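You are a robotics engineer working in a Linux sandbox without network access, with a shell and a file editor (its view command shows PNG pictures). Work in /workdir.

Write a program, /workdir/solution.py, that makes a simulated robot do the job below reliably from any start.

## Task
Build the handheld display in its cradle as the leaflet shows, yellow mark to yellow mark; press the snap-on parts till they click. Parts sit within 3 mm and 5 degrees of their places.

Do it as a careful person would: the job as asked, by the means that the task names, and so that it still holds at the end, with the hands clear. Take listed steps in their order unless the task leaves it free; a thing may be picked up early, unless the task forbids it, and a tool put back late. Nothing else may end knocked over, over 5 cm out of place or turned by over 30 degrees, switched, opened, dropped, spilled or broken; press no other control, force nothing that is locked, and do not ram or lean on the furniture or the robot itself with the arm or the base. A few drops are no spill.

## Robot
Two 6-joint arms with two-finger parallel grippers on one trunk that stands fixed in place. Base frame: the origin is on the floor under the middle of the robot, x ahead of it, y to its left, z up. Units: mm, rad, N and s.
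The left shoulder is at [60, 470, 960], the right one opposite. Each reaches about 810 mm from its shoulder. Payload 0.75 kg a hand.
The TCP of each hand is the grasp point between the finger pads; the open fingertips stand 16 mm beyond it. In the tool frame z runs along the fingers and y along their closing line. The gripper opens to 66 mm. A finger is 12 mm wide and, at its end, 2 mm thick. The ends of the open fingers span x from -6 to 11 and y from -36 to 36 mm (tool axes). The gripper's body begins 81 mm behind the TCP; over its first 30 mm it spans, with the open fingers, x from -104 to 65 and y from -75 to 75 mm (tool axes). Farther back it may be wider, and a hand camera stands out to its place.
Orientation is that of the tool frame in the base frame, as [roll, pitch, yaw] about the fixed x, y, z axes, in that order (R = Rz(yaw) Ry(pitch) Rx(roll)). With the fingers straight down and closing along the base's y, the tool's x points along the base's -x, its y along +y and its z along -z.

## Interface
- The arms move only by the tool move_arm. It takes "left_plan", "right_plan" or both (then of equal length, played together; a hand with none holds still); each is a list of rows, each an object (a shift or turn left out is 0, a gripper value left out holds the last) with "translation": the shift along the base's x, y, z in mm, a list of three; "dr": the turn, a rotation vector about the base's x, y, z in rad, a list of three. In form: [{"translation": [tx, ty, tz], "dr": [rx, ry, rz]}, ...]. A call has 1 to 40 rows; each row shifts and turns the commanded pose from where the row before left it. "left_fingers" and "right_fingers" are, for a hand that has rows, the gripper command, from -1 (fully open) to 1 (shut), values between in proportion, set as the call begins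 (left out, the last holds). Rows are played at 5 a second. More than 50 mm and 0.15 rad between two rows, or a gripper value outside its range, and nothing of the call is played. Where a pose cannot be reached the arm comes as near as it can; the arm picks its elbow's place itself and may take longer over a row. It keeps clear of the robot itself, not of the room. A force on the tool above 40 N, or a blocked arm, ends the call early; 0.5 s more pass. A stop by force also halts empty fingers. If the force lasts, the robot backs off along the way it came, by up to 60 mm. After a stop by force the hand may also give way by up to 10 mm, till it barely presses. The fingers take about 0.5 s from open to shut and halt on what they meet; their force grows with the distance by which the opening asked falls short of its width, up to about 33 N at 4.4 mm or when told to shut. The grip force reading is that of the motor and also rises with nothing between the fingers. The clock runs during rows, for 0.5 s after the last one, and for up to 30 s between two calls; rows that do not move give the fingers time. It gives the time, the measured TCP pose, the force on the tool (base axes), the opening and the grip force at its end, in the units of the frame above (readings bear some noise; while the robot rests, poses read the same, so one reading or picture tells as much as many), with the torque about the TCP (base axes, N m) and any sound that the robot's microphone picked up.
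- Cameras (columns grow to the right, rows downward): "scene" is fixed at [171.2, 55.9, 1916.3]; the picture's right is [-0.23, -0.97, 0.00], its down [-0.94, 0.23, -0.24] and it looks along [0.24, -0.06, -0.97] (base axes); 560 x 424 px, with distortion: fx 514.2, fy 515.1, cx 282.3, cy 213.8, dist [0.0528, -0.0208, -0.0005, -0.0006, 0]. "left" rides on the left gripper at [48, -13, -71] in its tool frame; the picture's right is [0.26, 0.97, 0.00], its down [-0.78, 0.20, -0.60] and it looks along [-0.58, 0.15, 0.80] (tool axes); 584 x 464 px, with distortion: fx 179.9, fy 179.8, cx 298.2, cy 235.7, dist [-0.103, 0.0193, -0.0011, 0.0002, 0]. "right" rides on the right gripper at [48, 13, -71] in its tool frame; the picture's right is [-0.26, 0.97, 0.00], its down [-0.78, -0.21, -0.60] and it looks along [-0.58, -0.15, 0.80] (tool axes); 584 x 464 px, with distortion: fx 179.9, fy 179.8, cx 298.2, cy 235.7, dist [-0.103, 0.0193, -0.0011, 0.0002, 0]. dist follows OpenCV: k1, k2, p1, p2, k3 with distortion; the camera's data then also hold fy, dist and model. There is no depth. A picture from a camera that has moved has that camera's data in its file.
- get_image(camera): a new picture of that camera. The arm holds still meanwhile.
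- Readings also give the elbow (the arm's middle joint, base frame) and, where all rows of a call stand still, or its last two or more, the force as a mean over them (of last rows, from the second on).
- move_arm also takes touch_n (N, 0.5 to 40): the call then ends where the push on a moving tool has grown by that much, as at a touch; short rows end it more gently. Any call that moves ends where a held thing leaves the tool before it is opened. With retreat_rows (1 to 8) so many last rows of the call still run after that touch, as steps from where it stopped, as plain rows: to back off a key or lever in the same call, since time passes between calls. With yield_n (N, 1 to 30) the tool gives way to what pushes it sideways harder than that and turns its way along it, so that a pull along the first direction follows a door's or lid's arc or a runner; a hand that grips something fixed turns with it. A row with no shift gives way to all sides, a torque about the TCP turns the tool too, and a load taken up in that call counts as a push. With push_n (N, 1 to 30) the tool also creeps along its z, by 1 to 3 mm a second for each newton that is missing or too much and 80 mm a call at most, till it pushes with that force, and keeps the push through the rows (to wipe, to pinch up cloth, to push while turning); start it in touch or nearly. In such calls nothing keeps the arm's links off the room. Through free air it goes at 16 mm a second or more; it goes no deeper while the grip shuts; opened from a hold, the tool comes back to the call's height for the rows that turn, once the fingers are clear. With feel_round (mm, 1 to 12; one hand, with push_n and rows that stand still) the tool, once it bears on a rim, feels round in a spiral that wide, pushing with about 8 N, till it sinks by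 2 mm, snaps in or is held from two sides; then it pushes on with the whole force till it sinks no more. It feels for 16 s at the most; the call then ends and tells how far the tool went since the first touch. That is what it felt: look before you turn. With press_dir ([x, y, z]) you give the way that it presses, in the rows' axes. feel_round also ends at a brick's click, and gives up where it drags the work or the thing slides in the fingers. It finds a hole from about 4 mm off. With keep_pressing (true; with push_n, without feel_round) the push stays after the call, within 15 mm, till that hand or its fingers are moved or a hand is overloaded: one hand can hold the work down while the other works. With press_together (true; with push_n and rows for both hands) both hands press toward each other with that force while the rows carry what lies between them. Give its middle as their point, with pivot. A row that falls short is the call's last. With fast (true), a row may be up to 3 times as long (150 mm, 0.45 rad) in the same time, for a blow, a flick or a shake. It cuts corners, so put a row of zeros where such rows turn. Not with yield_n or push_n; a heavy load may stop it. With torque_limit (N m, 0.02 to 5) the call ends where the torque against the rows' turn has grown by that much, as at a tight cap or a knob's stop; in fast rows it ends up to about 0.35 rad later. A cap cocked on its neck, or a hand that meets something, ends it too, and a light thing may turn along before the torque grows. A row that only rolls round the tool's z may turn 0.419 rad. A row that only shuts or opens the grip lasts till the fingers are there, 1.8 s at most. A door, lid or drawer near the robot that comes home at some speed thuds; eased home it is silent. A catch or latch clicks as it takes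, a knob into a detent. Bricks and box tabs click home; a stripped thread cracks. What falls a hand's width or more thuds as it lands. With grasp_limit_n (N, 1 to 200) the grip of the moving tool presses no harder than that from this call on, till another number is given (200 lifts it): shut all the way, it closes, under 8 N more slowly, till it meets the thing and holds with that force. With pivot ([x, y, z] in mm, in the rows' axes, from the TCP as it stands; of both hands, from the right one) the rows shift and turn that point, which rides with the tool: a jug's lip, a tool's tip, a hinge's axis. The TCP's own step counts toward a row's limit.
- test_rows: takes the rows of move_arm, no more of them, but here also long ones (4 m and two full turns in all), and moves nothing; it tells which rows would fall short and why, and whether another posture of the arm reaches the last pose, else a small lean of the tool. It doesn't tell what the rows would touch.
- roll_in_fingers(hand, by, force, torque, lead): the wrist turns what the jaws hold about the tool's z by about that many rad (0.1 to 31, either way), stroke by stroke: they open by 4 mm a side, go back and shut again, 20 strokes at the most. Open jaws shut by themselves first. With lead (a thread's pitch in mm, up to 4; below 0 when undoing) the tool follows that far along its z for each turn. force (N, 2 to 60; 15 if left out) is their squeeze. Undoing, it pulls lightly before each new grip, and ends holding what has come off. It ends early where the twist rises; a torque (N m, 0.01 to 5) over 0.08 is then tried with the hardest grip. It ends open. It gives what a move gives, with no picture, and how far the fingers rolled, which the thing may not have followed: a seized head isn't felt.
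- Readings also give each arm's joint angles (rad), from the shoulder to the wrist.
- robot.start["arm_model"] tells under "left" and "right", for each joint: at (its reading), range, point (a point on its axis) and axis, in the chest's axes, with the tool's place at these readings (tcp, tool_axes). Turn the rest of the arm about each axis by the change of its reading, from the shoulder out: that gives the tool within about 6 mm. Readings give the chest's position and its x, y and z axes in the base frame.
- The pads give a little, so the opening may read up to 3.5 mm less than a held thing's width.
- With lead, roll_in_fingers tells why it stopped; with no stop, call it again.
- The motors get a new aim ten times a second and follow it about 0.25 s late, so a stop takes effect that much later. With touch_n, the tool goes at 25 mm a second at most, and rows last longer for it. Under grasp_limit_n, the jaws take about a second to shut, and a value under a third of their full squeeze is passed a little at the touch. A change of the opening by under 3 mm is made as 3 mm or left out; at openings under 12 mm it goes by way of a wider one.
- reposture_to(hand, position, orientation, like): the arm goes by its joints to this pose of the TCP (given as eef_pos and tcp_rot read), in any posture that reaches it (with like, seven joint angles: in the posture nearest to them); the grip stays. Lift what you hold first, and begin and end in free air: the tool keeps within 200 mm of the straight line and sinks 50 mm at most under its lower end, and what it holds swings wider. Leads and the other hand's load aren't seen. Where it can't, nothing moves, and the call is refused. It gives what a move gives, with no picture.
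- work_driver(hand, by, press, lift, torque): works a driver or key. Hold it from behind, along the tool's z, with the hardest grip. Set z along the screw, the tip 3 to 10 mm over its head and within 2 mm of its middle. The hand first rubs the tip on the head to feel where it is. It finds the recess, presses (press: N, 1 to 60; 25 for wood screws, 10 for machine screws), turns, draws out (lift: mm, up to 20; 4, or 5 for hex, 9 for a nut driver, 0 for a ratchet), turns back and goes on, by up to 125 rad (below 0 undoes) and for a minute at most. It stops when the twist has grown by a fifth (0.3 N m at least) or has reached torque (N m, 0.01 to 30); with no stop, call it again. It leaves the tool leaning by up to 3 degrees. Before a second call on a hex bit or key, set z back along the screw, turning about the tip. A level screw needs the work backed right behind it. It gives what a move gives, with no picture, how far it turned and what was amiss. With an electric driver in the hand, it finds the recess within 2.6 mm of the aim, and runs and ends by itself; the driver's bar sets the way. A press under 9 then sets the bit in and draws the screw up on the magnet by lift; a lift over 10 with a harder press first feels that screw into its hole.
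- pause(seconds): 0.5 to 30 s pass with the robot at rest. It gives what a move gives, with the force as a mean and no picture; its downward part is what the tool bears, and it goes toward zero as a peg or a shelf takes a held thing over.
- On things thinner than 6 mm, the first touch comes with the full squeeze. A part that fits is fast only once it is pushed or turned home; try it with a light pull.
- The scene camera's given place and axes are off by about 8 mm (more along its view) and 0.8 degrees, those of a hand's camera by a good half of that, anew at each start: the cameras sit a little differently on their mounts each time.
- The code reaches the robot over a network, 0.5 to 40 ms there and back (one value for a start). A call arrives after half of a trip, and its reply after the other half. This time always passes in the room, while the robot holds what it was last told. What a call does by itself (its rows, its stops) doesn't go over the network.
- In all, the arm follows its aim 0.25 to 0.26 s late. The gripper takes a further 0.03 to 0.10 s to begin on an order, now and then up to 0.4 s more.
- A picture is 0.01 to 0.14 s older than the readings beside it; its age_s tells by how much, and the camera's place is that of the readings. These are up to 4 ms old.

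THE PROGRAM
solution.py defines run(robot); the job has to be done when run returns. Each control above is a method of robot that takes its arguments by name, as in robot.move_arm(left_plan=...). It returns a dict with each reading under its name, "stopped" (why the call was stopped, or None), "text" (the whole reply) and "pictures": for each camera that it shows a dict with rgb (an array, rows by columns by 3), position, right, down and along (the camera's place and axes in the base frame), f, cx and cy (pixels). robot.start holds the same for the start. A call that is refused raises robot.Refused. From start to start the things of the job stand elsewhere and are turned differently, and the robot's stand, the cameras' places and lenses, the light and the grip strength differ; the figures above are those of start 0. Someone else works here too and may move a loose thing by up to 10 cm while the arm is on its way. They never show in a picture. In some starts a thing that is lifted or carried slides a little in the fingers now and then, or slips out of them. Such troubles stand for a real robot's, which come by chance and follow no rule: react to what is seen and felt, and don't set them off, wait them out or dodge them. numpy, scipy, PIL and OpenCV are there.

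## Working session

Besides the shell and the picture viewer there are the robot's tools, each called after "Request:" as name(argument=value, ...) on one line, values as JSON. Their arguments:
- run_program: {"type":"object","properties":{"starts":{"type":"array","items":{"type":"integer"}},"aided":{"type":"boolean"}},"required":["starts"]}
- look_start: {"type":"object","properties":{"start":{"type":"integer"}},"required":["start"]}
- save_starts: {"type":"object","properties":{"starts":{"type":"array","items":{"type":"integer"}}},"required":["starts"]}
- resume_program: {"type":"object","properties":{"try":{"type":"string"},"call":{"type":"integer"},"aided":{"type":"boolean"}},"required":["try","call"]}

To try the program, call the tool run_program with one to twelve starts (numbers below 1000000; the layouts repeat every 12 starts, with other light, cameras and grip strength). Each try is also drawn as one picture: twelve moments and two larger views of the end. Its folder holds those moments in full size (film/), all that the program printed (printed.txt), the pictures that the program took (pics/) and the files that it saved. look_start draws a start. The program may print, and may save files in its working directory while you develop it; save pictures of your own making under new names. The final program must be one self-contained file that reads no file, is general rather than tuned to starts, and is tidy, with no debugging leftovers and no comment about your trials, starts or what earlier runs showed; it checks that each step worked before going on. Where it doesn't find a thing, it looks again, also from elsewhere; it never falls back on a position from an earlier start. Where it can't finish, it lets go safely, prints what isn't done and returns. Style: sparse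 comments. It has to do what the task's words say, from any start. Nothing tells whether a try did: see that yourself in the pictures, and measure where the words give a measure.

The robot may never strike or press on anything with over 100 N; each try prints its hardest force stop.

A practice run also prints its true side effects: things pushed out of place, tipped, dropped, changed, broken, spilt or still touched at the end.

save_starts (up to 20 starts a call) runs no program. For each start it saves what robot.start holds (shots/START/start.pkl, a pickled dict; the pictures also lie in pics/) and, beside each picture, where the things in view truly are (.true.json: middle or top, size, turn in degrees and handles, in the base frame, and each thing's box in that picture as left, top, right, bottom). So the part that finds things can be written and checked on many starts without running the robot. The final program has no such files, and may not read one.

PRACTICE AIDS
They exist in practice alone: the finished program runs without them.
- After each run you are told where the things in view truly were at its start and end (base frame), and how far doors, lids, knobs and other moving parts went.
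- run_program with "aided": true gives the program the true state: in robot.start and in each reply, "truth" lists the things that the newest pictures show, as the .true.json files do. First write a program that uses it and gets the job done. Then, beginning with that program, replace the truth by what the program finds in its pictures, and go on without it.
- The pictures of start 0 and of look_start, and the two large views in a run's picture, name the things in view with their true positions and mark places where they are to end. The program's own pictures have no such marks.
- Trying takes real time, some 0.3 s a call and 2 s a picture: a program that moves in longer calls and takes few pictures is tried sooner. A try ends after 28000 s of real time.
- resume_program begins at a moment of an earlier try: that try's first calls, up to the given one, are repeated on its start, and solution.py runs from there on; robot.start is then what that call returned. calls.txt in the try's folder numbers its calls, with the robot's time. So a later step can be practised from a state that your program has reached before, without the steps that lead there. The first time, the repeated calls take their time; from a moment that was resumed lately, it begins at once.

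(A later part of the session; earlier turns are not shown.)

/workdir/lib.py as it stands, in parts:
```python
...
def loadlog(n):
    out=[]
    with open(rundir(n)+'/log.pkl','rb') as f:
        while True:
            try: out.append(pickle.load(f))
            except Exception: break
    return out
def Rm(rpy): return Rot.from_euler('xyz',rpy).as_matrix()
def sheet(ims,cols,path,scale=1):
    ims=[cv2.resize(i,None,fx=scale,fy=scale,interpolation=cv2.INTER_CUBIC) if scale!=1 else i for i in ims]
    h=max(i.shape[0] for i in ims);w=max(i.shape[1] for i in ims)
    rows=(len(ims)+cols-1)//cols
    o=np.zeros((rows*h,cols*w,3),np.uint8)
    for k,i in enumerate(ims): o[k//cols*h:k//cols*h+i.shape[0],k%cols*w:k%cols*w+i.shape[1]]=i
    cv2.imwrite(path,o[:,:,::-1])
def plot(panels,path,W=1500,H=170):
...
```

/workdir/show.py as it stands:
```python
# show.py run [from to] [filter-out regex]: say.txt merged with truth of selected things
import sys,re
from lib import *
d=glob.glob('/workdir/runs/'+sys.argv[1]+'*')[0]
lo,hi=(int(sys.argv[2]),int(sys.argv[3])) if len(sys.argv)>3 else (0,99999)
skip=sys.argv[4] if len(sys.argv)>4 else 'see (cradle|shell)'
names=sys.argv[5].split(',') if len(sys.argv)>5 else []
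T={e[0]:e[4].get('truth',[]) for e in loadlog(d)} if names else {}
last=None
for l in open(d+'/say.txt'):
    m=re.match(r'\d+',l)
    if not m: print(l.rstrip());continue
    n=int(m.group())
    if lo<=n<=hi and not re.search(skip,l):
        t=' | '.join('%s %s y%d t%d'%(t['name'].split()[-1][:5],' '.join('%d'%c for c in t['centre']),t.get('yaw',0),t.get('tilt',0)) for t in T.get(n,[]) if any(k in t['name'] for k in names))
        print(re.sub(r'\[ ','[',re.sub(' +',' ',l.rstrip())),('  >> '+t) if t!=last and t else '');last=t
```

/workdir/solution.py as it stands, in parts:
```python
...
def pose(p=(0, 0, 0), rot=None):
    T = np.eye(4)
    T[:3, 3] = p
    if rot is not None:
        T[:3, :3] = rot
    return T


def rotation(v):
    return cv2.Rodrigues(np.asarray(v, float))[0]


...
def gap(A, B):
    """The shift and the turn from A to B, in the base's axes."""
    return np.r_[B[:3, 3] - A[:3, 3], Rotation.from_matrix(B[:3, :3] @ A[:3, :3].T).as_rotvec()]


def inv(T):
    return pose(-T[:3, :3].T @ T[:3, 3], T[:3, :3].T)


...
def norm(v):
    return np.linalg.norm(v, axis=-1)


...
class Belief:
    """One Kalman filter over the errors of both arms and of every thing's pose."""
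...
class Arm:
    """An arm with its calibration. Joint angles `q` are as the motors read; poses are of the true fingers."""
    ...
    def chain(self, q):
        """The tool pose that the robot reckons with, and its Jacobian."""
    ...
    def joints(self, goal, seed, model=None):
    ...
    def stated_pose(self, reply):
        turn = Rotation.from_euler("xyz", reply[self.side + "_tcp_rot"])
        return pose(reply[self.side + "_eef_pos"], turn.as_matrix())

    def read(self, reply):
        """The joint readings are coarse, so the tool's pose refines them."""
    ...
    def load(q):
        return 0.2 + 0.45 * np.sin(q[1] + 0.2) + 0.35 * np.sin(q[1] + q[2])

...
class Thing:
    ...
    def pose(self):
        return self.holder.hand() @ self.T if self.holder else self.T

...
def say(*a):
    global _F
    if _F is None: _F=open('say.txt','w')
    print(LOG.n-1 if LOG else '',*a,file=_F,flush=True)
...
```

View /workdir/tmp/a.png

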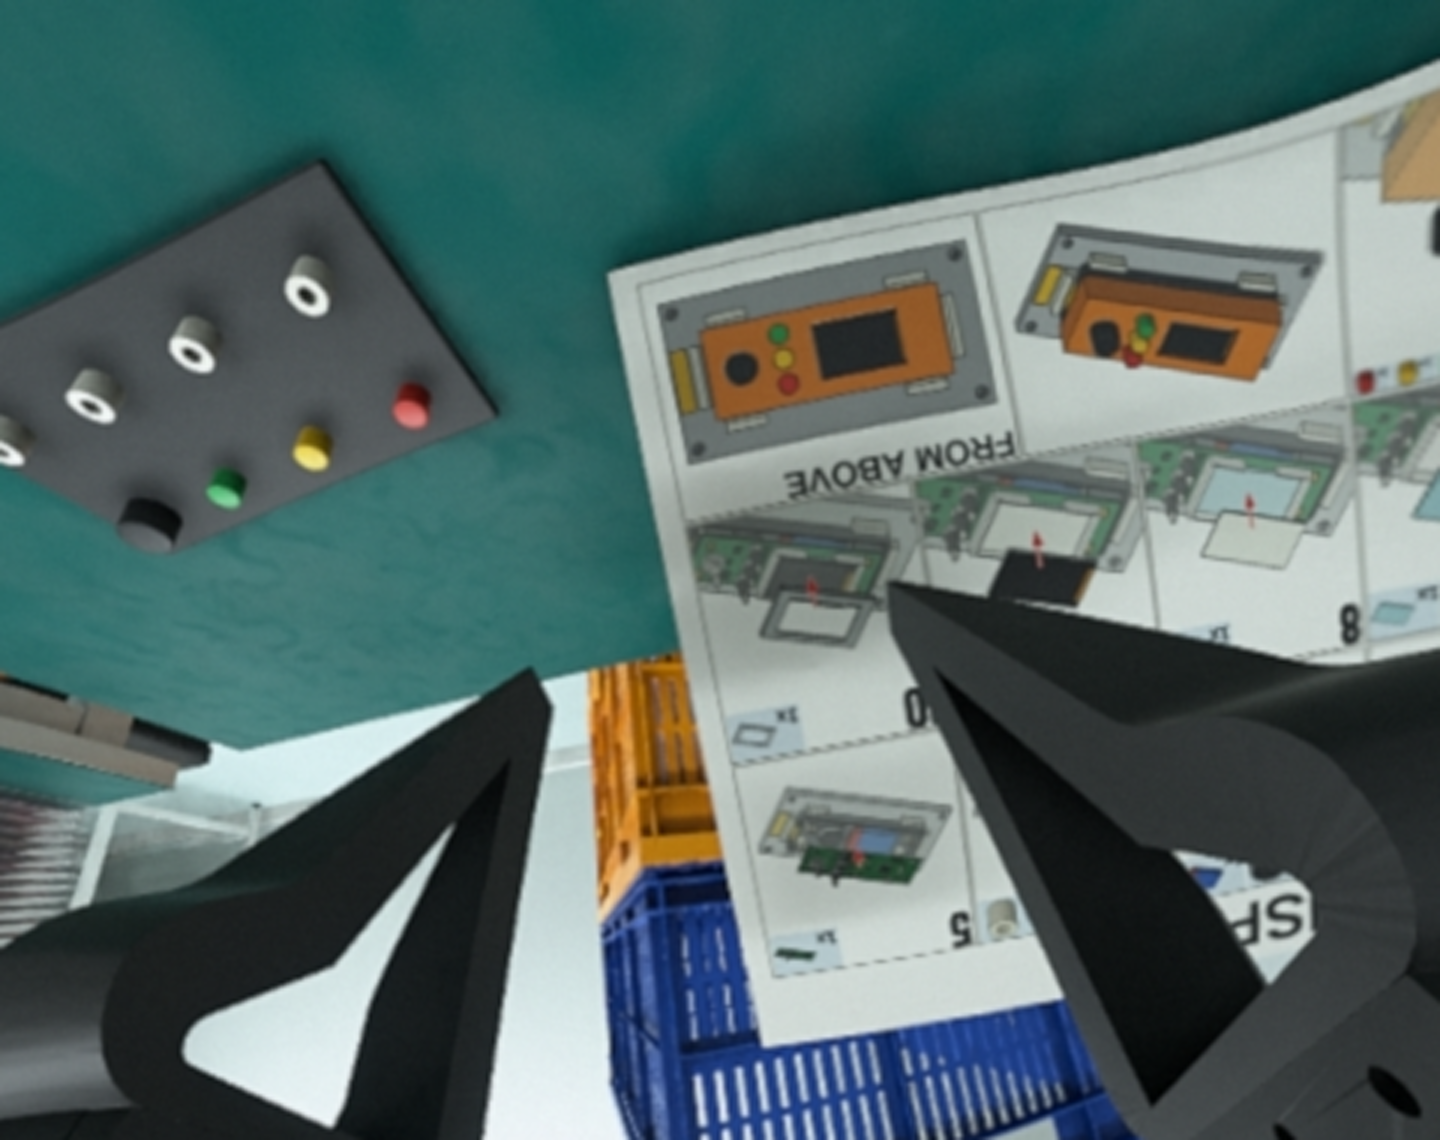

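```bash
cd /workdir && grep CHECKP runs/027_start123/say.txt | tr '\n' ' '; python3 show.py 027_start123 598 650 'see (cradle|shell|board)' 'light' | cut -c1-190; python3 show.py 027_start125 510 560 'see (cradle|shell|board)' 'light' | cut -c1-190
```

```text
46 CHECKPOINT 0 88 CHECKPOINT 1 147 CHECKPOINT 2 289 CHECKPOINT 3 338 CHECKPOINT 4 388 CHECKPOINT 5 433 CHECKPOINT 6 477 CHECKPOINT 7 514 CHECKPOINT 8 578 CHECKPOINT 9 629 CHECKPOINT 10 600 see frame NO 0.00 n0 s0 [0. 0. 0. 0. 0. 0.]   >> guide 502 12 817 y-89 t6 | frame 499 10 775 y-90 t0
600 see light guide OK 0.71 n56 s0 [0. -0.1 0. 1.7 5.4 1.8] 
602 see frame OK 0.94 n18 s0 [0. 0.1 0. -0. -0. 0.7]   >> guide 501 12 794 y-90 t6 | frame 499 10 775 y-90 t0
602 see light guide OK 0.77 n56 s5 [0.4 0.1 0.6 14.3 65.5 3.6] 
602 hover [-1.7 1.4 18.2 90.9 58.4 1.5] 
602 nudge [-0.2 0. 16.7] F [0.2 0.7 2.4] 
603 nudge [-0.6 0.3 13.1] F [-2.3 1.9 1.1]   >> guide 500 12 791 y-90 t6 | frame 499 10 775 y-90 t0
604 nudge [-1.9 0.2 7.9] F [-7.9 5.9 2.4]   >> guide 499 12 786 y-90 t6 | frame 499 10 775 y-90 t0
605 nudge [1.4 -0.8 7.6] F [-10.9 8.7 1.4]   >> guide 502 11 785 y-90 t6 | frame 499 10 775 y-90 t0
606 nudge [1.7 -0.4 5.3] F [-6.6 6.3 2.2]   >> guide 503 11 783 y-90 t6 | frame 499 10 775 y-90 t0
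607 nudge [2.4 -1. 4.6] F [-10.3 9. 3.3]   >> guide 503 11 783 y-90 t6 | frame 500 10 775 y-90 t1
608 nudge [2.5 -1.2 3.9] F [-10.4 9. 3.5]   >> guide 503 11 782 y-90 t5 | frame 500 10 775 y-90 t1
609 nudge [2.8 -1.4 3.4] F [-8.7 7.4 5.2]   >> guide 504 11 781 y-90 t5 | frame 500 10 775 y-90 t0
609 slide [-0.4 4.6 1.4] F [-8.7 7.4 5.2] 
610 slide [-0.4 5.2 1.1] F [-4.6 5.8 3.6]   >> guide 504 10 781 y-90 t5 | frame 501 10 775 y-90 t1
611 slide [1.2 4.6 1.2] F [-3.6 4.7 4.1]   >> guide 504 9 781 y-90 t5 | frame 500 9 775 y-90 t0
612 slide [1.8 4.6 0.9] F [-1.6 3.5 3.4]   >> guide 504 8 781 y-90 t5 | frame 500 9 775 y-90 t0
613 down [1.9 4.7 3.9 94.7 64.8 3. ] 
617 nudge [1. -0.9 19.8] F [-3.2 1.8 1.9]   >> guide 504 8 779 y-90 t10 | frame 500 9 775 y-90 t0
618 nudge [0.2 -0.1 15.2] F [-6.1 5.5 3. ] 
619 nudge [0.1 -0.4 12.9] F [-3.4 2.8 2. ] 
620 nudge [0. -0.8 11.1] F [-5. 3.6 2.8] 
621 nudge [-0.1 -0.1 8.8] F [-11.1 7. 4.2] 
622 nudge [0.4 -0.1 8.7] F [-5.7 5.4 5. ]   >> guide 505 8 779 y-90 t10 | frame 501 9 775 y-90 t0
623 nudge [1.1 -0.4 8.7] F [-3.8 3.2 5.6] 
623 touch [0.4 1.1 2.7] 
624 rubbed [1.6 2.9 2.8] [-2.7 1.1 7.2]   >> guide 506 10 779 y-90 t10 | frame 501 10 775 y-90 t0
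629 see frame OK 0.71 n77 s1 [-0.1 0.3 0.3 -0.7 0.1 -2.1]   >> guide 505 9 779 y-90 t10 | frame 501 10 775 y-90 t0
629 see light guide OK 0.41 n18 s8 [-0. -1.3 0.3 -0. 0.1 1.6] 
629 left True [-0. -0.5 0.2 0. 0. 0.4] 
629 CHECKPOINT 10 
629 diffuser left [30. 180. 0.] 
633 see diffuser OK 0.95 n95 s2 [4.1 0.6 -0.5 -0.4 2.3 -9.6] 
636 see diffuser OK 0.96 n79 s0 [0.2 0.1 0.1 -0.3 0.6 -2.1] 
636 nudge [-2.1 0.2 12.6] F [-2.1 -0.2 2.9] 
637 nudge [1.4 -0.2 10.8] F [-9.8 -0.7 3.5] 
638 nudge [0.8 -0.2 8. ] F [-8.8 0.8 3. ] 
639 nudge [1.1 -0.1 5.5] F [-5.9 1.2 3. ] 
640 nudge [1.3 0. 2.8] F [-9.6 0.7 4.4] 
641 nudge [1.3 0.5 1.5] F [-8.3 -0.2 3.6] 
642 nudge [1.3 0.6 0.6] F [-8.2 -0.1 2.9] 
643 nudge [1.4 0.8 -0.1] F [-8.3 0.6 3.2] 
644 gripped 39.6 5.4 [-6.1 1.6 3.1] 
649 see frame OK 0.75 n33 s0 [0. 0.1 -0. -0.4 -0.1 1.4] 
649 see diffuser OK 0.93 n64 s0 [-0.2 -0.1 -0.2 4.4 3. -1.9] 
510 see frame NO 0.00 n0 s0 [0. 0. 0. 0. 0. 0.]   >> guide 503 11 816 y-90 t6 | frame 501 9 775 y-90 t0
510 see light guide OK 0.78 n49 s0 [0. 0. -0.3 3.4 -2.3 1.4] 
512 see frame NO 0.00 n1 s0 [0. 0. 0. 0. 0. 0.]   >> guide 503 10 798 y-90 t6 | frame 501 9 775 y-90 t0
512 see light guide OK 0.88 n51 s8 [0.6 0.2 0.6 -0.1 71.6 -0.2] 
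512 hover [-1.3 1.8 21.6 93. 60.3 4.3] 
512 nudge [0.3 -0.4 20. ] F [2.6 -2.5 2.1] 
513 nudge [-0.4 -0.5 16.6] F [3. -0.6 2.8]   >> guide 502 10 794 y-90 t6 | frame 501 9 775 y-90 t0
514 nudge [-0.8 -0.2 13.6] F [1.5 -0.7 3.6]   >> guide 501 10 791 y-90 t6 | frame 501 9 775 y-90 t0
515 nudge [-0.9 -0.4 11.6] F [2.2 -1. 1.4]   >> guide 501 10 789 y-90 t6 | frame 501 9 775 y-90 t0
516 nudge [-0.9 1.2 6.6] F [-1.8 1.8 3.1]   >> guide 501 12 784 y-90 t6 | frame 501 9 775 y-90 t0
517 nudge [1.2 -0.3 4.8] F [-10.7 9.4 0.3]   >> guide 504 10 783 y-90 t6 | frame 501 9 775 y-90 t0
518 nudge [2.1 -0.5 4.5] F [-7.8 6.4 4.2]   >> guide 505 10 782 y-90 t6 | frame 501 9 775 y-90 t0
519 nudge [2.2 -0.7 3.7] F [-8.9 8.8 4.8]   >> guide 505 10 781 y-90 t5 | frame 501 9 775 y-90 t1
520 nudge [2.8 -1.5 2.7] F [-7. 7.2 5. ]   >> guide 505 9 781 y-90 t5 | frame 501 9 775 y-90 t1
521 nudge [3.1 -1.8 2.6] F [-11.8 10.7 6.6]   >> guide 505 9 780 y-90 t5 | frame 501 9 775 y-90 t1
521 slide [-0. 4.9 0.6] F [-11.8 10.7 6.6] 
522 slide [0.1 5. 0.6] F [-7.3 8.6 6.1] 
523 slide [0.6 5.4 0.5] F [-1.3 4.2 6.8]   >> guide 506 8 780 y-90 t5 | frame 501 9 775 y-90 t1
524 slide [0.8 5.4 0.3] F [0.7 3.4 8.1]   >> guide 506 8 780 y-90 t6 | frame 501 9 775 y-90 t1
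525 down [1. 5.3 3.6 97.7 63.5 3.4]   >> guide 506 8 780 y-90 t6 | frame 501 9 775 y-90 t0
529 nudge [-1. -0.8 18.1] F [-11.3 8.5 1.6]   >> guide 505 10 779 y-90 t10 | frame 500 9 775 y-90 t0
530 nudge [0.5 -0.3 16.4] F [-9.2 6.7 2.8] 
531 nudge [0.6 -0.2 13.4] F [-10.4 7.3 2.9] 
532 nudge [0.5 0. 12. ] F [-6.1 4.4 2.6] 
533 nudge [1.4 0.2 11.4] F [-3.1 1.8 3.3] 
534 nudge [1.9 0.5 11.2] F [-2.3 1.2 3.6] 
535 nudge [0.6 -0.3 9.9] F [-8.9 7.7 1.4] 
536 nudge [0.8 -0.4 9.4] F [-6.5 5.3 3.4] 
537 nudge [0.9 -0.5 9.2] F [-6.1 3.6 3.6]   >> guide 505 9 779 y-90 t10 | frame 500 9 775 y-90 t0
538 nudge [1. -0.6 9.3] F [-5.8 4.2 5.3] 
539 nudge [1.9 -1.1 9.3] F [-3.7 2.2 4.5]   >> guide 506 9 779 y-90 t10 | frame 501 9 775 y-90 t0
540 nudge [2.2 -1.4 9.3] F [-3.2 2.7 5.8] 
540 touch [1.4 2.2 3.3] 
541 rubbed [3.3 3.2 3.1] [-1. 0.5 5. ]   >> guide 506 9 779 y-90 t10 | frame 501 10 775 y-90 t0
546 see frame OK 0.71 n72 s2 [-0.4 -0.1 0.5 0.2 0.4 1.4]   >> guide 506 10 779 y-90 t10 | frame 500 11 775 y-90 t0
546 see light guide OK 0.38 n18 s9 [-0. -1.4 0.3 -0. 0.1 1.2] 
546 left True [-0. -0.6 0.2 -0. 0. 0.2] 
546 CHECKPOINT 10 
546 diffuser left [30. 180. 0.] 
550 see diffuser OK 0.97 n95 s0 [-1.8 0.1 -0.1 -0.4 1.1 2.7] 
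553 see diffuser OK 0.96 n79 s0 [0.1 -0. -0. 0.1 -0.4 0.8] 
553 nudge [0.1 0. 13.2] F [-5.1 2.5 3.8] 
554 nudge [-0.1 -0.1 10.3] F [-5.7 2.6 3.6] 
555 nudge [1.1 -0.4 8.7] F [-2.3 1.3 3.4] 
556 nudge [0.6 -0.3 5.8] F [-5.1 1.5 3.5] 
557 nudge [0.2 -0.1 2.9] F [-6.2 1.3 4. ] 
558 nudge [0.5 0.2 0.3] F [-4.8 1.9 3.7] 
559 gripped 39.6 5.0 [-3.7 1. 2.9] 
```

```bash
cd /workdir && cat replay.py | head -40; cat > t26.py <<'E'
# collect joint-space data of all calls
import sys,pickle
from lib import *
import solution as S
class R: pass
out=[]
for d in sorted(glob.glob('runs/02[4679]_*')+glob.glob('runs/028_*')):
    L=loadlog(d)
    if 'arm_model' not in L[0][4]: continue
    r=R();r.start=L[0][4];b=S.Belief()
    arms={s:S.Arm(r,s,b) for s in('left','right')}
    cmd={s:None for s in arms};cq={s:None for s in arms};prev={}
    says={}
    for l in open(d+'/say.txt'):
        w=l.split()
        if w and w[0].isdigit() and len(w)>1: says.setdefault(int(w[0]),[]).append(w[1])
    for n,name,tag,k,rep in L[1:]:
        if 'left_eef_pos' not in rep: continue
        for s,a in arms.items():
            act=(name=='reposture_to' and k['hand']==s) or (name=='move_arm' and s+'_plan' in k)
            if not act: continue
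            a.read(rep);T,J=a.chain(a.q)
            W=np.r_[a.force,np.array(rep[s+'_ft_torque'])*1000];tau=W@J
            rot=False
            if name=='reposture_to': cmd[s]=S.pose(k['position'],Rm(k['orientation']));rows=0
            else:
                rows=len(k[s+'_plan'])
                if 'push_n' in k: cmd[s]=None
                if cmd[s] is not None:
                    for row in k[s+'_plan']:
                        cmd[s]=S.pose(cmd[s][:3,3]+row.get('translation',[0,0,0]),S.rotation(row.get('dr',[0,0,0]))@cmd[s][:3,:3])
                        rot|=np.linalg.norm(row.get('dr',[0,0,0]))>1e-4
                if rep['stopped']: cmd[s]=a.stated_pose(rep)
            c=a.joints(cmd[s],a.q) if cmd[s] is not None else None
            out.append(dict(run=d[5:],n=n,side=s,q=a.q.copy(),c=c,tau=tau,J=J,rows=rows,rot=rot,clock=rep['clock'],F=a.force,stop=bool(rep['stopped']),nudge='nudge' in says.get(n-1,[]) and rows==1,p=T[:3,3],opening=a.opening))
pickle.dump(out,open('tmp/calls.pkl','wb'));print(len(out),sum(o['nudge'] for o in out))
E
python3 t26.py; cat > t27.py <<'E'
import pickle,numpy as np,sys
np.set_printoptions(precision=1,suppress=True,linewidth=200)
D=pickle.load(open('tmp/calls.pkl','rb'))
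K=np.array([240,240,227,190,190,190])
for a,b in zip(D,D[1:]):
    if b['run']==sys.argv[1] and int(sys.argv[2])<=b['n']<=int(sys.argv[3]) and b['c'] is not None and a['c'] is not None:
        print(b['n'],b['rows'],'dc',(b['c']-a['c'])*1e3,'dq',(b['q']-a['q'])*1e3,'c-q',(b['c']-b['q'])*1e3,'-tau/k',-b['tau']/K)
E
python3 t27.py 027_start123 600 613;python3 t27.py 027_start125 511 525
```

```text
from devtools import *
import time
class Fake:
    def __init__(s,d):
        s.L=loadlog(d);s.start=s.L[0][4];s.P=pics(d)
    def get_image(s,camera): return {'pictures':{camera:s.cur}}
    def goto(s,arm,p): s.cur=p;arm.read(p['read']);return arm.look()
9194 3979
601 5 dc [  0.1  31.4  10.6  12.8 -36.2 -20.6] dq [  2.2  32.   15.8  13.7 -41.5 -21. ] c-q [ 5.  -7.5 -0.3 -7.2 -5.7  5.8] -tau/k [ 1.4  5.3  2.5  0.1 -0.4  0.1]
603 1 dc [ 0.2  5.1 -0.1  1.7 -4.5 -2.6] dq [ 0.3  5.9  0.2  0.3 -3.2 -1.1] c-q [ 4.8 -8.3 -0.7 -5.9 -7.   4.3] -tau/k [-1.   0.3 -2.7  0.3 -3.4  0. ]
604 1 dc [ 0.3  5.8  0.3  2.1 -5.6 -3.1] dq [ 1.2  8.6  0.4  1.9 -3.5 -1.8] c-q [  3.9 -11.2  -0.7  -5.7  -9.2   3.1] -tau/k [ -4.4  -1.   -9.5   0.5 -10.1   0.2]
605 1 dc [ -7.2  17.3 -35.3  -3.8  19.1   2. ] dq [ -2.7  14.  -26.4  -1.5  11.9   0. ] c-q [-0.6 -7.9 -9.6 -8.  -1.9  5. ] -tau/k [ -4.   -5.1 -14.7   0.8 -12.6  -0.3]
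606 1 dc [-0.1  4.5  2.3  2.4 -6.1 -3.9] dq [-0.4  7.4 -8.7 -4.   5.7  1.8] c-q [ -0.3 -10.8   1.3  -1.6 -13.7  -0.7] -tau/k [-1.  -1.1 -8.7  1.2 -9.1  0.1]
607 1 dc [ 6.   5.7 -7.  -2.6 -1.2  7.4] dq [-0.1  3.7 -4.5  0.5 -0.4  1.2] c-q [  5.8  -8.8  -1.2  -4.7 -14.5   5.5] -tau/k [ -2.8  -0.7 -12.1   0.6 -12.7  -0.1]
608 1 dc [ 0.6  4.1 -2.2  0.5 -2.  -0.4] dq [ 0.3  1.4 -0.1  0.1 -2.  -0.1] c-q [  6.1  -6.   -3.2  -4.3 -14.5   5.1] -tau/k [ -3.1  -0.6 -12.2   0.8 -13.1   0.1]
609 1 dc [-5.8  3.3 -0.3  3.1 -0.4 -8.1] dq [ 0.1  1.5 -1.1 -0.2 -1.8 -1.2] c-q [  0.1  -4.3  -2.4  -0.9 -13.1  -1.7] -tau/k [ -2.9   5.3  -6.9   0.2 -10.6   0.1]
610 1 dc [ 5.3 -1.6  3.1 -1.3 -3.5  5. ] dq [-0.3  0.4  0.6 -0.1 -3.  -0.2] c-q [  5.8  -6.2   0.1  -2.2 -13.6   3.4] -tau/k [ 1.9  4.1 -4.   0.8 -6.3  0. ]
611 1 dc [ 5.3 -1.5  3.  -1.4 -3.5  5.1] dq [ 2.9  0.4 -0.2  0.2 -3.9  2.8] c-q [  8.2  -8.2   3.3  -3.8 -13.2   5.7] -tau/k [ 1.9  6.3 -1.4 -0.  -4.8 -0.3]
612 1 dc [ 5.3 -1.4  2.8 -1.4 -3.4  5.1] dq [ 1.4  0.1  0.5 -1.9 -3.   2.1] c-q [ 12.2  -9.7   5.7  -3.3 -13.6   8.7] -tau/k [ 3.1  6.   0.3  0.5 -2.9  0.1]
613 1 dc [ 5.3 -1.3  2.7 -1.5 -3.3  5.2] dq [ 1.2  0.4  0.8 -4.7 -3.6  3.5] c-q [ 16.3 -11.4   7.5  -0.1 -13.3  10.5] -tau/k [10.8 12.1  6.2  1.7  1.   0.3]
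511 5 dc [ -1.1  31.    8.8  12.8 -34.9 -20.8] dq [  0.8  24.4  16.2  13.6 -40.3 -22.6] c-q [  3.5  -2.  -13.4  -5.1   7.1   3.6] -tau/k [ 0.   6.7  6.7 -0.8  2.8 -0. ]
513 1 dc [ 0.8  2.   6.2  2.4 -7.9 -3.1] dq [ 1.2  2.8  6.7  2.  -9.8 -1.1] c-q [  3.2  -2.8 -14.   -4.7   9.1   1.6] -tau/k [4.3 8.1 6.7 0.4 2.6 0.1]
514 1 dc [ 0.7  5.4 -0.8  1.3 -4.5 -1.5] dq [-0.1  4.3  1.6  1.4 -3.1 -2.3] c-q [  3.9  -1.7 -16.3  -4.8   7.6   2.4] -tau/k [ 1.1  9.3  6.4 -0.5  1.2  0.2]
515 1 dc [-0.1  5.   1.2  2.2 -5.8 -3.3] dq [ 0.2  3.6  0.4  2.2 -4.2 -2.3] c-q [  3.6  -0.3 -15.5  -4.8   6.    1.5] -tau/k [1.9 4.2 4.1 0.2 1.6 0.2]
516 1 dc [ -7.6   4.3   0.3   5.1  -1.6 -11.4] dq [ -3.1   8.4  -0.    4.9  -1.1 -11.8] c-q [ -0.9  -4.4 -15.2  -4.6   5.5   1.9] -tau/k [-0.5  5.6  0.7 -0.3 -2.5  0.1]
517 1 dc [  0.3  15.7 -32.8  -6.1  15.8   9.1] dq [ -0.   13.8 -21.6  -4.    7.2   2.6] c-q [ -0.5  -2.5 -26.4  -6.8  14.1   8.5] -tau/k [ -2.7  -7.9 -16.6   1.4 -12.2  -0. ]
518 1 dc [ 0.   4.6  0.8  1.9 -5.  -2.7] dq [-0.6  3.4 -5.6 -0.8  1.4 -0.3] c-q [  0.1  -1.2 -20.   -4.1   7.7   6.1] -tau/k [-3.1  4.2 -6.3 -0.2 -8.4  0.1]
519 1 dc [ 5.6  5.2 -2.6 -1.6 -4.4  5.4] dq [ 0.3  2.  -1.1 -0.3 -1.5  1.7] c-q [  5.4   2.  -21.5  -5.4   4.8   9.7] -tau/k [ -1.    3.5  -9.    0.7 -11.    0.2]
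520 1 dc [ 0.8  2.7 -1.3  0.1 -1.5  0.2] dq [ 0.4  4.3 -4.5  0.2 -1.6  1.3] c-q [  5.8   0.4 -18.4  -5.5   4.8   8.6] -tau/k [-0.4  5.5 -5.8  0.3 -8.8  0.1]
521 1 dc [-5.9  5.  -2.3  3.6 -0.4 -8.4] dq [ 0.   1.  -1.4  0.3 -0.8  0.1] c-q [ -0.1   4.4 -19.3  -2.2   5.2   0.1] -tau/k [ -2.7   6.6  -9.8   0.4 -12.7   0.2]
522 1 dc [ 5.3 -1.2  2.5 -2.  -3.   5.7] dq [-0.   0.7 -1.4 -0.   0.6  0.1] c-q [  5.2   2.4 -15.4  -4.2   1.6   5.8] -tau/k [ 1.9  7.8 -5.3  0.8 -9.  -0.1]
523 1 dc [ 5.3 -1.2  2.3 -2.  -2.9  5.8] dq [ 0.7  0.7 -0.6 -0.7 -2.7  1.7] c-q [  9.9   0.5 -12.5  -5.5   1.3   9.9] -tau/k [ 4.8 14.4  4.8  0.  -2.1 -0. ]
524 1 dc [ 5.3 -1.1  2.2 -2.1 -2.9  5.8] dq [ 1.1  0.1 -0.3 -3.8 -1.   1.9] c-q [ 14.1  -0.7 -10.   -3.8  -0.5  13.8] -tau/k [ 6.9 19.2  9.4  0.1  0.3  0.2]
525 1 dc [ 5.3 -1.   2.1 -2.1 -2.8  5.9] dq [ 0.7  0.6  0.1 -1.8 -2.3  1.2] c-q [18.8 -2.3 -8.  -4.1 -1.1 18.5] -tau/k [10.  25.7 15.9  0.1  3.8  0.4]
```

```bash
cd /workdir && cat > t28.py <<'E'
import pickle,numpy as np,sys
np.set_printoptions(precision=2,suppress=True,linewidth=200)
D=pickle.load(open('tmp/calls.pkl','rb'))
# still calls after a moving one: how much creep follows?
rows=[]
for a,b,c in zip(D,D[1:],D[2:]):
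    if a['run']==c['run'] and a['side']==b['side']==c['side'] and all(x['c'] is not None and not x['stop'] for x in (a,b,c)):
        if np.abs(c['c']-b['c']).max()<1e-4 and abs(c['opening']-b['opening'])>-1 and c['p'][2]>800:
            rows.append(np.r_[b['rows'],b['q']-a['q'],c['q']-b['q'],c['clock']-b['clock']])
rows=np.array(rows);print(len(rows))
for j in range(6):
    x,y=rows[:,1+j]*1e3,rows[:,7+j]*1e3
    print(j,[(lo,hi,int(((x>lo)&(x<=hi)).sum()),round(float(y[(x>lo)&(x<=hi)].mean()),1),round(float(y[(x>lo)&(x<=hi)].std()),1)) for lo,hi in((-9999,-100),(-100,-20),(-20,20),(20,100),(100,9999)) if ((x>lo)&(x<=hi)).any()])
# linear response of nudges
X=[];Y=[]
for z,a,b,c in zip(D,D[1:],D[2:],D[3:]):
    if z['run']==c['run'] and c['nudge'] and b['nudge'] and all(x['c'] is not None and not x['stop'] for x in (a,b,c)) and c['F'][2]<5 and b['F'][2]<5:
        X.append([c['c']-b['c'],b['c']-a['c'],b['q']-a['q']]);Y.append(c['q']-b['q'])
X=np.array(X)*1e3;Y=np.array(Y)*1e3;print(X.shape)
for j in range(6):
    A=np.c_[X[:,:,j],np.ones(len(X))];w=np.linalg.lstsq(A,Y[:,j],rcond=None)[0]
    print(j,w,'rms',(A@w-Y[:,j]).std().round(2),'of',Y[:,j].std().round(2),'dc sd',X[:,0,j].std().round(1))
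E
python3 t28.py; sed -n 1,200p exp9.py | head -60
```

```text
593
0 [(-9999, -100, 2, -0.1, 0.0), (-100, -20, 15, -0.9, 0.9), (-20, 20, 544, -0.0, 1.1), (20, 100, 32, 1.0, 1.0)]
1 [(-9999, -100, 28, -1.4, 1.3), (-100, -20, 170, -2.3, 2.0), (-20, 20, 142, 0.4, 1.9), (20, 100, 235, 1.5, 1.5), (100, 9999, 18, 1.2, 1.0)]
2 [(-100, -20, 115, -2.6, 4.5), (-20, 20, 361, 0.2, 2.9), (20, 100, 96, 2.2, 2.7), (100, 9999, 21, 3.1, 2.6)]
3 [(-9999, -100, 9, 1.5, 6.9), (-100, -20, 154, -1.4, 4.1), (-20, 20, 191, 0.3, 3.6), (20, 100, 194, 0.0, 4.9), (100, 9999, 45, -0.6, 9.4)]
4 [(-9999, -100, 16, -2.3, 2.8), (-100, -20, 331, -1.2, 3.0), (-20, 20, 67, -0.1, 2.7), (20, 100, 113, 2.2, 3.7), (100, 9999, 66, 1.6, 4.4)]
5 [(-9999, -100, 45, -0.0, 9.3), (-100, -20, 219, -0.9, 5.2), (-20, 20, 142, -0.2, 3.9), (20, 100, 174, 1.7, 4.1), (100, 9999, 13, -0.2, 4.6)]
(2971, 3, 6)
0 [ 0.28  0.13  0.02 -0.02] rms 0.84 of 1.21 dc sd 3.0
1 [0.55 0.14 0.12 0.65] rms 2.08 of 3.39 dc sd 4.2
2 [0.55 0.12 0.08 0.01] rms 2.43 of 5.35 dc sd 8.6
3 [ 0.83 -0.06  0.22  0.09] rms 3.37 of 9.1 dc sd 9.7
4 [ 0.67  0.2   0.02 -0.27] rms 2.03 of 4.29 dc sd 5.3
5 [ 0.82  0.01  0.14 -0.1 ] rms 3.85 of 10.0 dc sd 10.8
def run(robot):
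    robot=Log(robot)
    B=Belief();A={h:Arm(robot,h,B) for h in('left','right')}
    def P(a,x,y,z,hd,ln): return pose((x,a.sign*y,z),leaning(-a.sign*hd*DEG,ln*DEG))
    ERR=[]
    rng=np.random.default_rng(int(robot.start['left_eef_pos'][0]*10))
    for a in A.values(): a.take_control(a.solve(P(a,380,520,930,90,0)))
    for h,a in A.items():
      a.move(P(a,480,110,885,90,8))
      for rep in range(2):
        for var in 'FGHIJK':
            ln=31
            x,y=495+rng.uniform(-5,5),rng.uniform(0,20)
            a.move(P(a,x-30,y+60,880,100,ln))
            a.move(P(a,x,y,855,90,ln),pace=15)
            a.move(P(a,x,y,830,90,ln),pace=10)
            goal=P(a,x,y,830,90,ln)
            rad=np.array([x-60,a.sign*(y-470),0]);rad/=norm(rad)
            for k in range(9):
                step=2.5
                J=a.chain(a.q)[1]
                robot.tag=var
                if var=='F':
                    free=[0,1,3,4,5]
                    W=np.array([1,1,1,.03*150,.03*150,150*.3])
                    d=np.zeros(6);d[free]=np.linalg.lstsq(J[:,free]*W[:,None],np.r_[0,0,-step,0,0,0]*W,rcond=None)[0]
                    q=a.command+d
                else:
                    C=shifted(a.chain(a.command)[0],np.r_[0,0,-step]+rad*{'J':0.4,'K':1.0}.get(var,0));q=a.joints(C,a.command)
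                roll=np.array([0,0,0,0,0,.025])
                up=a.joints(shifted(a.chain(q)[0],np.r_[0,0,2.5]),q)
                a.send([q,q+roll,q-roll,q+roll,q] if var in 'FH' else [q,up,q,up,q] if var=='I' else [q])
                ERR.append((h,var,ln,k,gap(goal,a.hand()),a.q-a.command,a.q.copy(),a.reply['clock'],a.force@rad))
            a.aim=a.q
      a.move(P(a,480,110,885,90,8))
      a.move(P(a,380,520,930,90,0))
    _pk.dump(ERR,open('err.pkl','wb'))
```

```bash
cd /workdir && cat > t29.py <<'E'
import pickle,numpy as np,sys
np.set_printoptions(precision=2,suppress=True,linewidth=200)
D=pickle.load(open('tmp/calls.pkl','rb'))
def rtz(o,v):
    s=1 if o['side']=='left' else -1
    r=o['p'][:2]-(60,470*s);r/=np.linalg.norm(r);return np.array([v[:2]@r,s*(v[1]*r[0]-v[0]*r[1]),v[2]])
R=[]
for a,b,c in zip(D,D[1:],D[2:]):
    if a['run']==c['run'] and a['side']==b['side']==c['side'] and all(x['c'] is not None and not x['stop'] for x in (a,b,c)):
        if np.abs(c['c']-b['c']).max()<1e-4 and c['p'][2]>800:
            R.append(np.r_[b['rot'],b['rows'],c['rows'],rtz(c,c['p']-b['p']),(c['q']-b['q'])*1e3,np.abs(c['c']-b['c']).max()*1e3,c['opening']-b['opening']])
R=np.array(R)
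for k in (0,1):
    S=R[R[:,0]==k];print(k,len(S),S[:,3:12].mean(0),S[:,3:12].std(0))
print(R[100:125])
E
python3 t29.py; python3 - <<'E'
from lib import *
L=loadlog('runs/027_start123')
for n in (604,605,606):
    print(L[n][3]);print(L[n][4]['text'][:900])
E
```

```text
0 18 [-0.43 -0.12 -1.19 -0.14  1.58  0.69  1.51  0.2  -1.87] [1.16 2.92 2.27 4.23 2.93 4.56 6.26 3.76 5.88]
1 575 [-0.1   0.05  0.08  0.03 -0.07  0.09 -0.36 -0.17  0.18] [0.73 0.51 1.65 0.84 2.3  3.53 4.86 3.57 5.13]
[[  1.     7.     3.    -0.07   0.78  -0.9   -1.38   2.1   -0.98  -0.4    0.36  -0.43   0.   -40.  ]
 [  1.    12.     3.     1.58  -0.11   2.17   1.11  -0.77  -5.6   -3.51   0.49   5.8    0.01  45.9 ]
 [  1.     6.     3.    -0.25   0.24  -0.98  -0.08   2.21   0.47   0.44  -2.12   0.06   0.02  -6.  ]
 [  1.    12.     3.     0.84   0.24   2.83  -0.21  -4.02  -0.57   0.16  -0.95  -0.15   0.     9.7 ]
 [  1.     5.     3.    -0.55   0.25  -0.49   0.     0.08   0.9   -3.81  -0.16   7.08   0.09  -6.  ]
 [  1.    10.     3.     0.59  -0.63   1.63   0.44  -0.54  -3.85   1.69   3.41   0.37   0.     7.6 ]
 [  1.     7.     3.    -1.31  -0.45  -1.04  -0.1    0.78   3.49   1.64   0.21  -6.33   0.04 -12.4 ]
 [  1.    10.     3.     0.56  -0.26   2.32   0.25  -0.72  -6.49  -0.67   6.72   0.21   0.     8.1 ]
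 [  1.     7.     3.     0.26  -0.56  -0.59   0.07   1.93   0.4    6.91  -1.14  -9.23   0.   -11.6 ]
 [  1.    10.     3.     0.59   0.97   2.98  -0.02  -1.04 -10.05  -9.33   8.97   7.23   0.     8.1 ]
 [  1.     7.     3.    -0.08  -0.27  -0.5   -0.03   0.97   0.56   3.03  -0.57  -5.18   0.   -11.6 ]
 [  1.    10.     3.     0.1    1.61   0.67  -0.16  -1.04  -1.67 -10.08   1.06  11.52   0.     8.1 ]
 [  1.     7.     3.    -0.27   0.04  -0.51   0.14   0.18   1.26  -0.61  -1.19  -0.05   0.     0.  ]
 [  1.    10.     3.     0.26   0.29   0.7    0.44  -0.34  -2.64  -4.95   1.64  10.85   0.     5.9 ]
 [  1.     2.     6.     0.02  -0.85   0.9    1.66  -3.15   3.53   0.34  -3.36   3.2    0.   -24.8 ]
 [  1.     9.     3.    -0.14  -0.09   1.01  -0.18  -1.16  -1.24   0.16   3.38  -0.39   0.    24.8 ]
 [  1.     6.     3.    -0.45   0.03  -0.49  -0.2    0.43   1.03  -0.21   0.11  -0.25   0.     0.  ]
 [  1.    12.     3.     0.36   0.35   0.99  -0.08  -0.95  -1.63  -1.84   0.58   1.96   0.     0.  ]
 [  1.     3.     6.    -0.2   -0.21   0.4    0.35  -1.81   2.19   0.08  -0.8    0.04   0.   -21.9 ]
 [  1.     9.     3.    -1.12   0.73  -2.71  -1.16   2.73   2.44  -0.39   0.27   2.08   0.   -38.9 ]
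 [  0.     1.     5.    -1.52  -0.9   -1.9   -0.13  -0.13   6.59   8.41  -2.06 -10.76   0.     7.  ]
 [  1.     8.     3.     0.37  -1.43   1.42  -0.31  -0.52  -3.5   11.55   5.03 -14.19   0.    46.7 ]
 [  1.     2.     6.    -0.92  -0.22   0.21   2.81  -2.91   3.69 -11.96   0.31  10.35   0.   -65.9 ]
 [  1.     6.     3.    -0.66   0.71  -2.83  -0.67   0.65   9.25   2.26 -11.68  -3.92   0.   -38.9 ]
 [  0.     1.     5.    -2.5    0.59  -4.26  -0.1    2.62   8.88  -4.03  -2.94   5.97   0.     7.  ]]
{'left_plan': [{'translation': [-0.013155868560943418, -0.19751532754446544, -3.287767723697584], 'dr': [-4.7290626141581355e-08, -1.3217209491016218e-07, 8.464758553119261e-08]}]}
clock: 908.5
left_eef_pos: [500.4, 21.4, 802.1]
left_tcp_rot: [-3.11, -0.494, -1.527]
left_contact_force: [-7.9, 5.9, 2.4]
left_ft_torque: [0.13, 0.12, -0.11]
left_gripper_width: 39.4
left_grip_force: 8.5
left_joint angles: [0.689, 0.944, 0.0, 1.002, 0.447, 0.876, 2.077]
left_elbow: [274.9, 293.2, 1087.8]
right_eef_pos: [379.8, -516.3, 944.0]
right_tcp_rot: [-3.14, -0.03, 1.601]
right_contact_force: [0.5, 0.2, -0.1]
right_ft_torque: [-0.04, 0.03, -0.03]
right_gripper_width: 66.1
right_grip_force: 0.0
right_joint angles: [-0.162, -0.035, 0.0, 2.011, 0.031, 1.175, 1.365]
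right_elbow: [108.0, -478.0, 1262.1]
left joints allow a turn about the tool's z of: [5.061, -0.873]
chest position: [-0.1, 0.0, 960.1]
chest axes: [[1.0, 0.0, 0.0], [0.0, 1.0, 0.0], [0.0, 0.0, 1.0]]
stops so far: 1, the hardest at 40 N
{'left_plan': [{'translation': [5.708138701886696, 0.4961572858458112, 0.26772222022066217], 'dr': [-2.6526379086642903e-06, -2.9019559373436074e-06, 1.0055921624384144e-06]}]}
clock: 909.3
left_eef_pos: [503.7, 20.3, 801.8]
left_tcp_rot: [-3.11, -0.496, -1.53]
left_contact_force: [-10.9, 8.7, 1.4]
left_ft_torque: [-0.1, -0.06, 0.09]
left_gripper_width: 39.4
left_grip_force: 8.5
left_joint angles: [0.686, 0.958, 0.0, 0.976, 0.445, 0.888, 2.077]
left_elbow: [276.1, 293.0, 1083.9]
right_eef_pos: [379.8, -516.3, 944.0]
right_tcp_rot: [-3.14, -0.03, 1.601]
right_contact_force: [-0.5, 0.2, -0.1]
right_ft_torque: [0.0, 0.03, 0.0]
right_gripper_width: 66.1
right_grip_force: 0.0
right_joint angles: [-0.162, -0.035, 0.0, 2.011, 0.031, 1.175, 1.365]
right_elbow: [108.0, -478.0, 1262.1]
left joints allow a turn about the tool's z of: [5.061, -0.873]
chest position: [-0.1, 0.0, 960.1]
chest axes: [[1.0, 0.0, 0.0], [0.0, 1.0, 0.0], [0.0, 0.0, 1.0]]
stops so far: 1, the hardest at 40 N
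{'left_plan': [{'translation': [-0.06516334092725629, 0.12535600347314357, -3.1882923026792014], 'dr': [2.4494084146969214e-08, -8.632926405314636e-08, 8.23141993429354e-08]}]}
clock: 910.0
left_eef_pos: [504.1, 20.6, 799.6]
left_tcp_rot: [-3.11, -0.49, -1.531]
left_contact_force: [-6.6, 6.3, 2.2]
left_ft_torque: [0.13, 0.13, -0.08]
left_gripper_width: 39.4
left_grip_force: 8.1
left_joint angles: [0.686, 0.965, 0.0, 0.967, 0.442, 0.894, 2.079]
left_elbow: [277.0, 292.0, 1082.0]
right_eef_pos: [379.8, -516.3, 944.0]
right_tcp_rot: [-3.14, -0.03, 1.601]
right_contact_force: [0.6, -1.5, -0.2]
right_ft_torque: [-0.02, 0.0, -0.01]
right_gripper_width: 66.1
right_grip_force: 0.1
right_joint angles: [-0.162, -0.035, 0.0, 2.011, 0.031, 1.175, 1.365]
right_elbow: [108.0, -478.0, 1262.1]
left joints allow a turn about the tool's z of: [5.061, -0.873]
chest position: [-0.1, 0.0, 960.1]
chest axes: [[1.0, 0.0, 0.0], [0.0, 1.0, 0.0], [0.0, 0.0, 1.0]]
stops so far: 1, the hardest at 40 N
```

```bash
cd /workdir && sed -i "s/opening=a.opening))/opening=a.opening,C=None if cmd[s] is None else cmd[s].copy(),T=T,name=name))/" t26.py && python3 t26.py && cat > t30.py <<'E'
import pickle,numpy as np,sys
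from lib import *
import solution as S
np.set_printoptions(precision=2,suppress=True,linewidth=200)
D=pickle.load(open('tmp/calls.pkl','rb'))
# drift of c-q over a run
for run,side in (('027_start122','right'),('027_start123','left'),('027_start127','right')):
    A=[o for o in D if o['run']==run and o['side']==side and o['c'] is not None and o['nudge']]
    plot([[np.c_[[o['n'] for o in A],[(o['c']-o['q'])[j]*1e3 for o in A]]] for j in range(6)],'tmp/%s.png'%side,H=130)
    if side=='left':continue
X=[];Y=[]
for a,b,c in zip(D,D[1:],D[2:]):
    if a['run']==c['run'] and a['side']==b['side']==c['side'] and all(x['c'] is not None and not x['stop'] for x in (a,b,c)):
        if np.abs(c['c']-b['c']).max()<2e-4 and c['p'][2]>800 and b['rot']:
            C=b['C'];r=Rot.from_matrix(C[:3,:3]);row=[]
            for dec in (2,):
                for alt in (Rot.from_euler('xyz',r.as_euler('xyz').round(dec)),Rot.from_rotvec(r.as_rotvec().round(dec)),Rot.from_quat(r.as_quat().round(dec))):
                    row+=list((alt*r.inv()).as_rotvec()*1e3)
            row+=list(C[:3,3].round()-C[:3,3])
            X.append(row);Y.append(S.gap(b['T'],c['T'])*[1,1,1,1e3,1e3,1e3])
X,Y=np.array(X),np.array(Y);print(len(X),Y.std(0))
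print(np.corrcoef(X.T,Y.T)[:X.shape[1],X.shape[1]:])
E
python3 t30.py
```

```text
9194 3979
586 [0.69 0.58 1.71 2.83 3.22 2.45]
[[ 0.1   0.07  0.05  0.05 -0.09  0.02]
 [ 0.01  0.03  0.01  0.02 -0.02  0.02]
 [ 0.05  0.05  0.06  0.05 -0.04 -0.  ]
 [-0.03  0.01 -0.07  0.05  0.08 -0.06]
 [-0.03 -0.02 -0.01 -0.05  0.02 -0.  ]
 [-0.05 -0.06 -0.03 -0.05  0.03  0.04]
 [ 0.05 -0.03  0.02 -0.02 -0.02  0.  ]
 [ 0.05 -0.01 -0.01 -0.06 -0.04 -0.  ]
 [ 0.04  0.02  0.06  0.02 -0.05  0.02]
 [ 0.05 -0.03 -0.02  0.03  0.01 -0.03]
 [-0.02 -0.07  0.01 -0.04 -0.02  0.  ]
 [ 0.01  0.04 -0.02  0.06 -0.02  0.06]]
```

View /workdir/tmp/right.png

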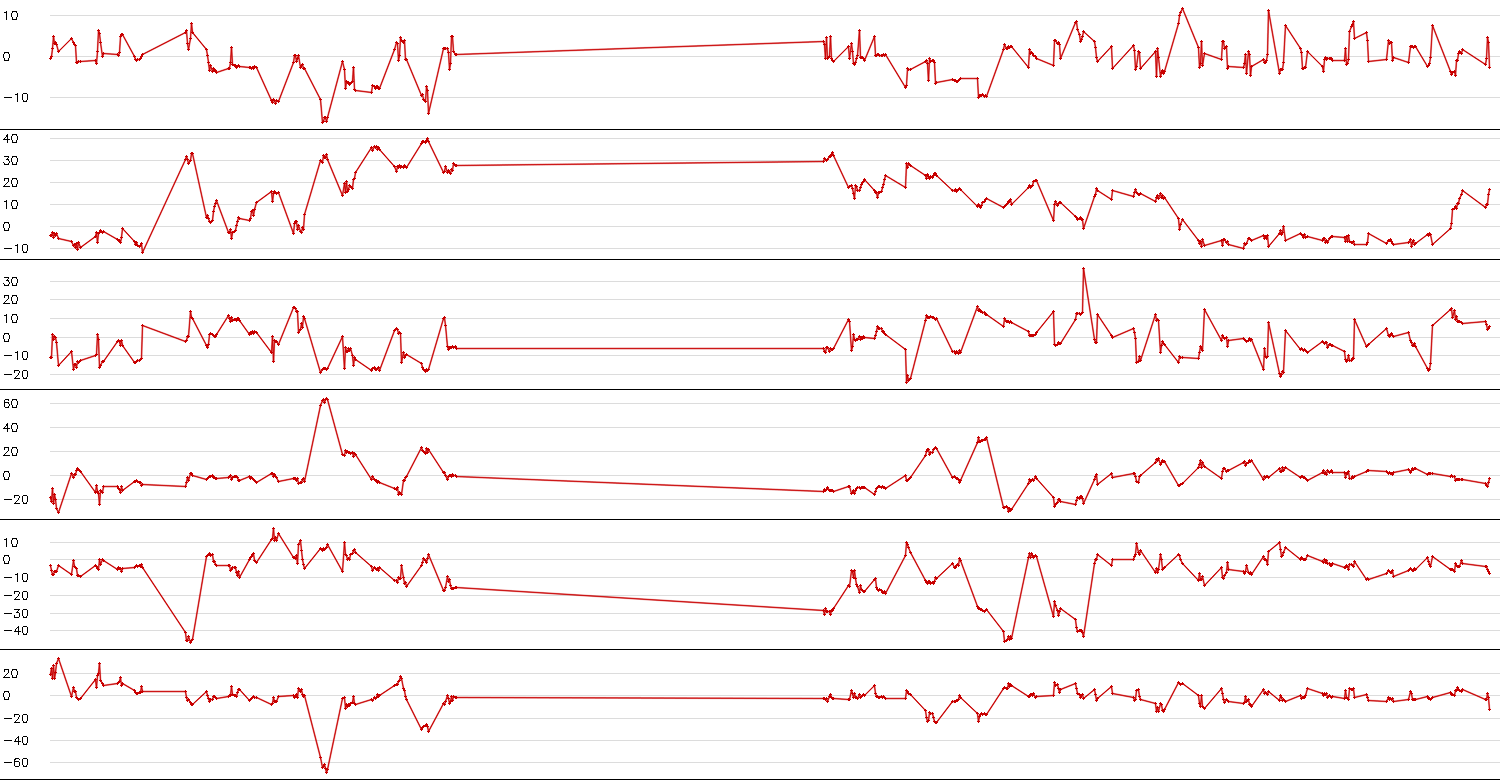

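```bash
cd /workdir && python3 - <<'E'
from lib import *
L=loadlog('runs/027_start127')
print(L[144][4]['stopped'])
E
cat > t31.py <<'E'
import pickle,numpy as np,sys
from lib import *
np.set_printoptions(precision=2,suppress=True,linewidth=200)
D=pickle.load(open('tmp/calls.pkl','rb'))
for o in D: o['t']=-o['F']@o['J'][:3,:3]/1e3
P=[(a,b) for a,b in zip(D,D[1:]) if a['run']==b['run'] and a['side']==b['side'] and b['nudge'] and a['nudge'] and not a['stop'] and not b['stop'] and a['c'] is not None and b['c'] is not None]
dc=np.array([b['c']-a['c'] for a,b in P])*1e3;dq=np.array([b['q']-a['q'] for a,b in P])*1e3;dt=np.array([b['t']-a['t'] for a,b in P])
for j in range(3):
    A=np.c_[(dc-dq)[:,j]];w=np.linalg.lstsq(A,dt[:,j],rcond=None)[0];print(j,w,np.corrcoef(A[:,0],dt[:,j])[0,1],dt[:,j].std(),A.std())
t0=np.array([a['t'] for a,b in P]);t1=np.array([b['t'] for a,b in P]);free=np.array([b['F'][2]<5 for a,b in P])
ims=[]
for j in range(3):
  for x,y,sx,sy in ((t0[:,j]/.23+dc[:,j],dq[:,j],40,30),(dq[:,j],t1[:,j]/.23,30,20),(dc[:,j]-dq[:,j],dt[:,j]/.23,20,20)):
    im=np.full((330,480,3),255,np.uint8)
    for g in range(-40,41,10):
        cv2.line(im,(int(240+g/sx*240),0),(int(240+g/sx*240),330),(200,200,200) if g else (0,0,0));cv2.line(im,(0,int(165-g/sy*165)),(480,int(165-g/sy*165)),(200,200,200) if g else (0,0,0))
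    for u,v,f,p in zip(x,y,free,P):
        if f: cv2.circle(im,(int(240+u/sx*240),int(165-v/sy*165)),1,(200,0,0) if p[0]['side']=='left' else (0,0,200),-1)
    ims.append(im)
sheet(ims,3,'tmp/a.png')
E
python3 t31.py
```

```text
stopped in row 2 (right hand): the force on the tool passed its limit at 42 N (the readings are from after the stop); the commanded pose is now the measured one
0 [0.09] 0.32859046582418755 0.6398851065187517 2.434106782020299
1 [-0.07] -0.17629909393234922 1.1430317720834298 2.8518316544404505
2 [0.24] 0.7730079154905675 1.642177788327098 5.250555091940799
```

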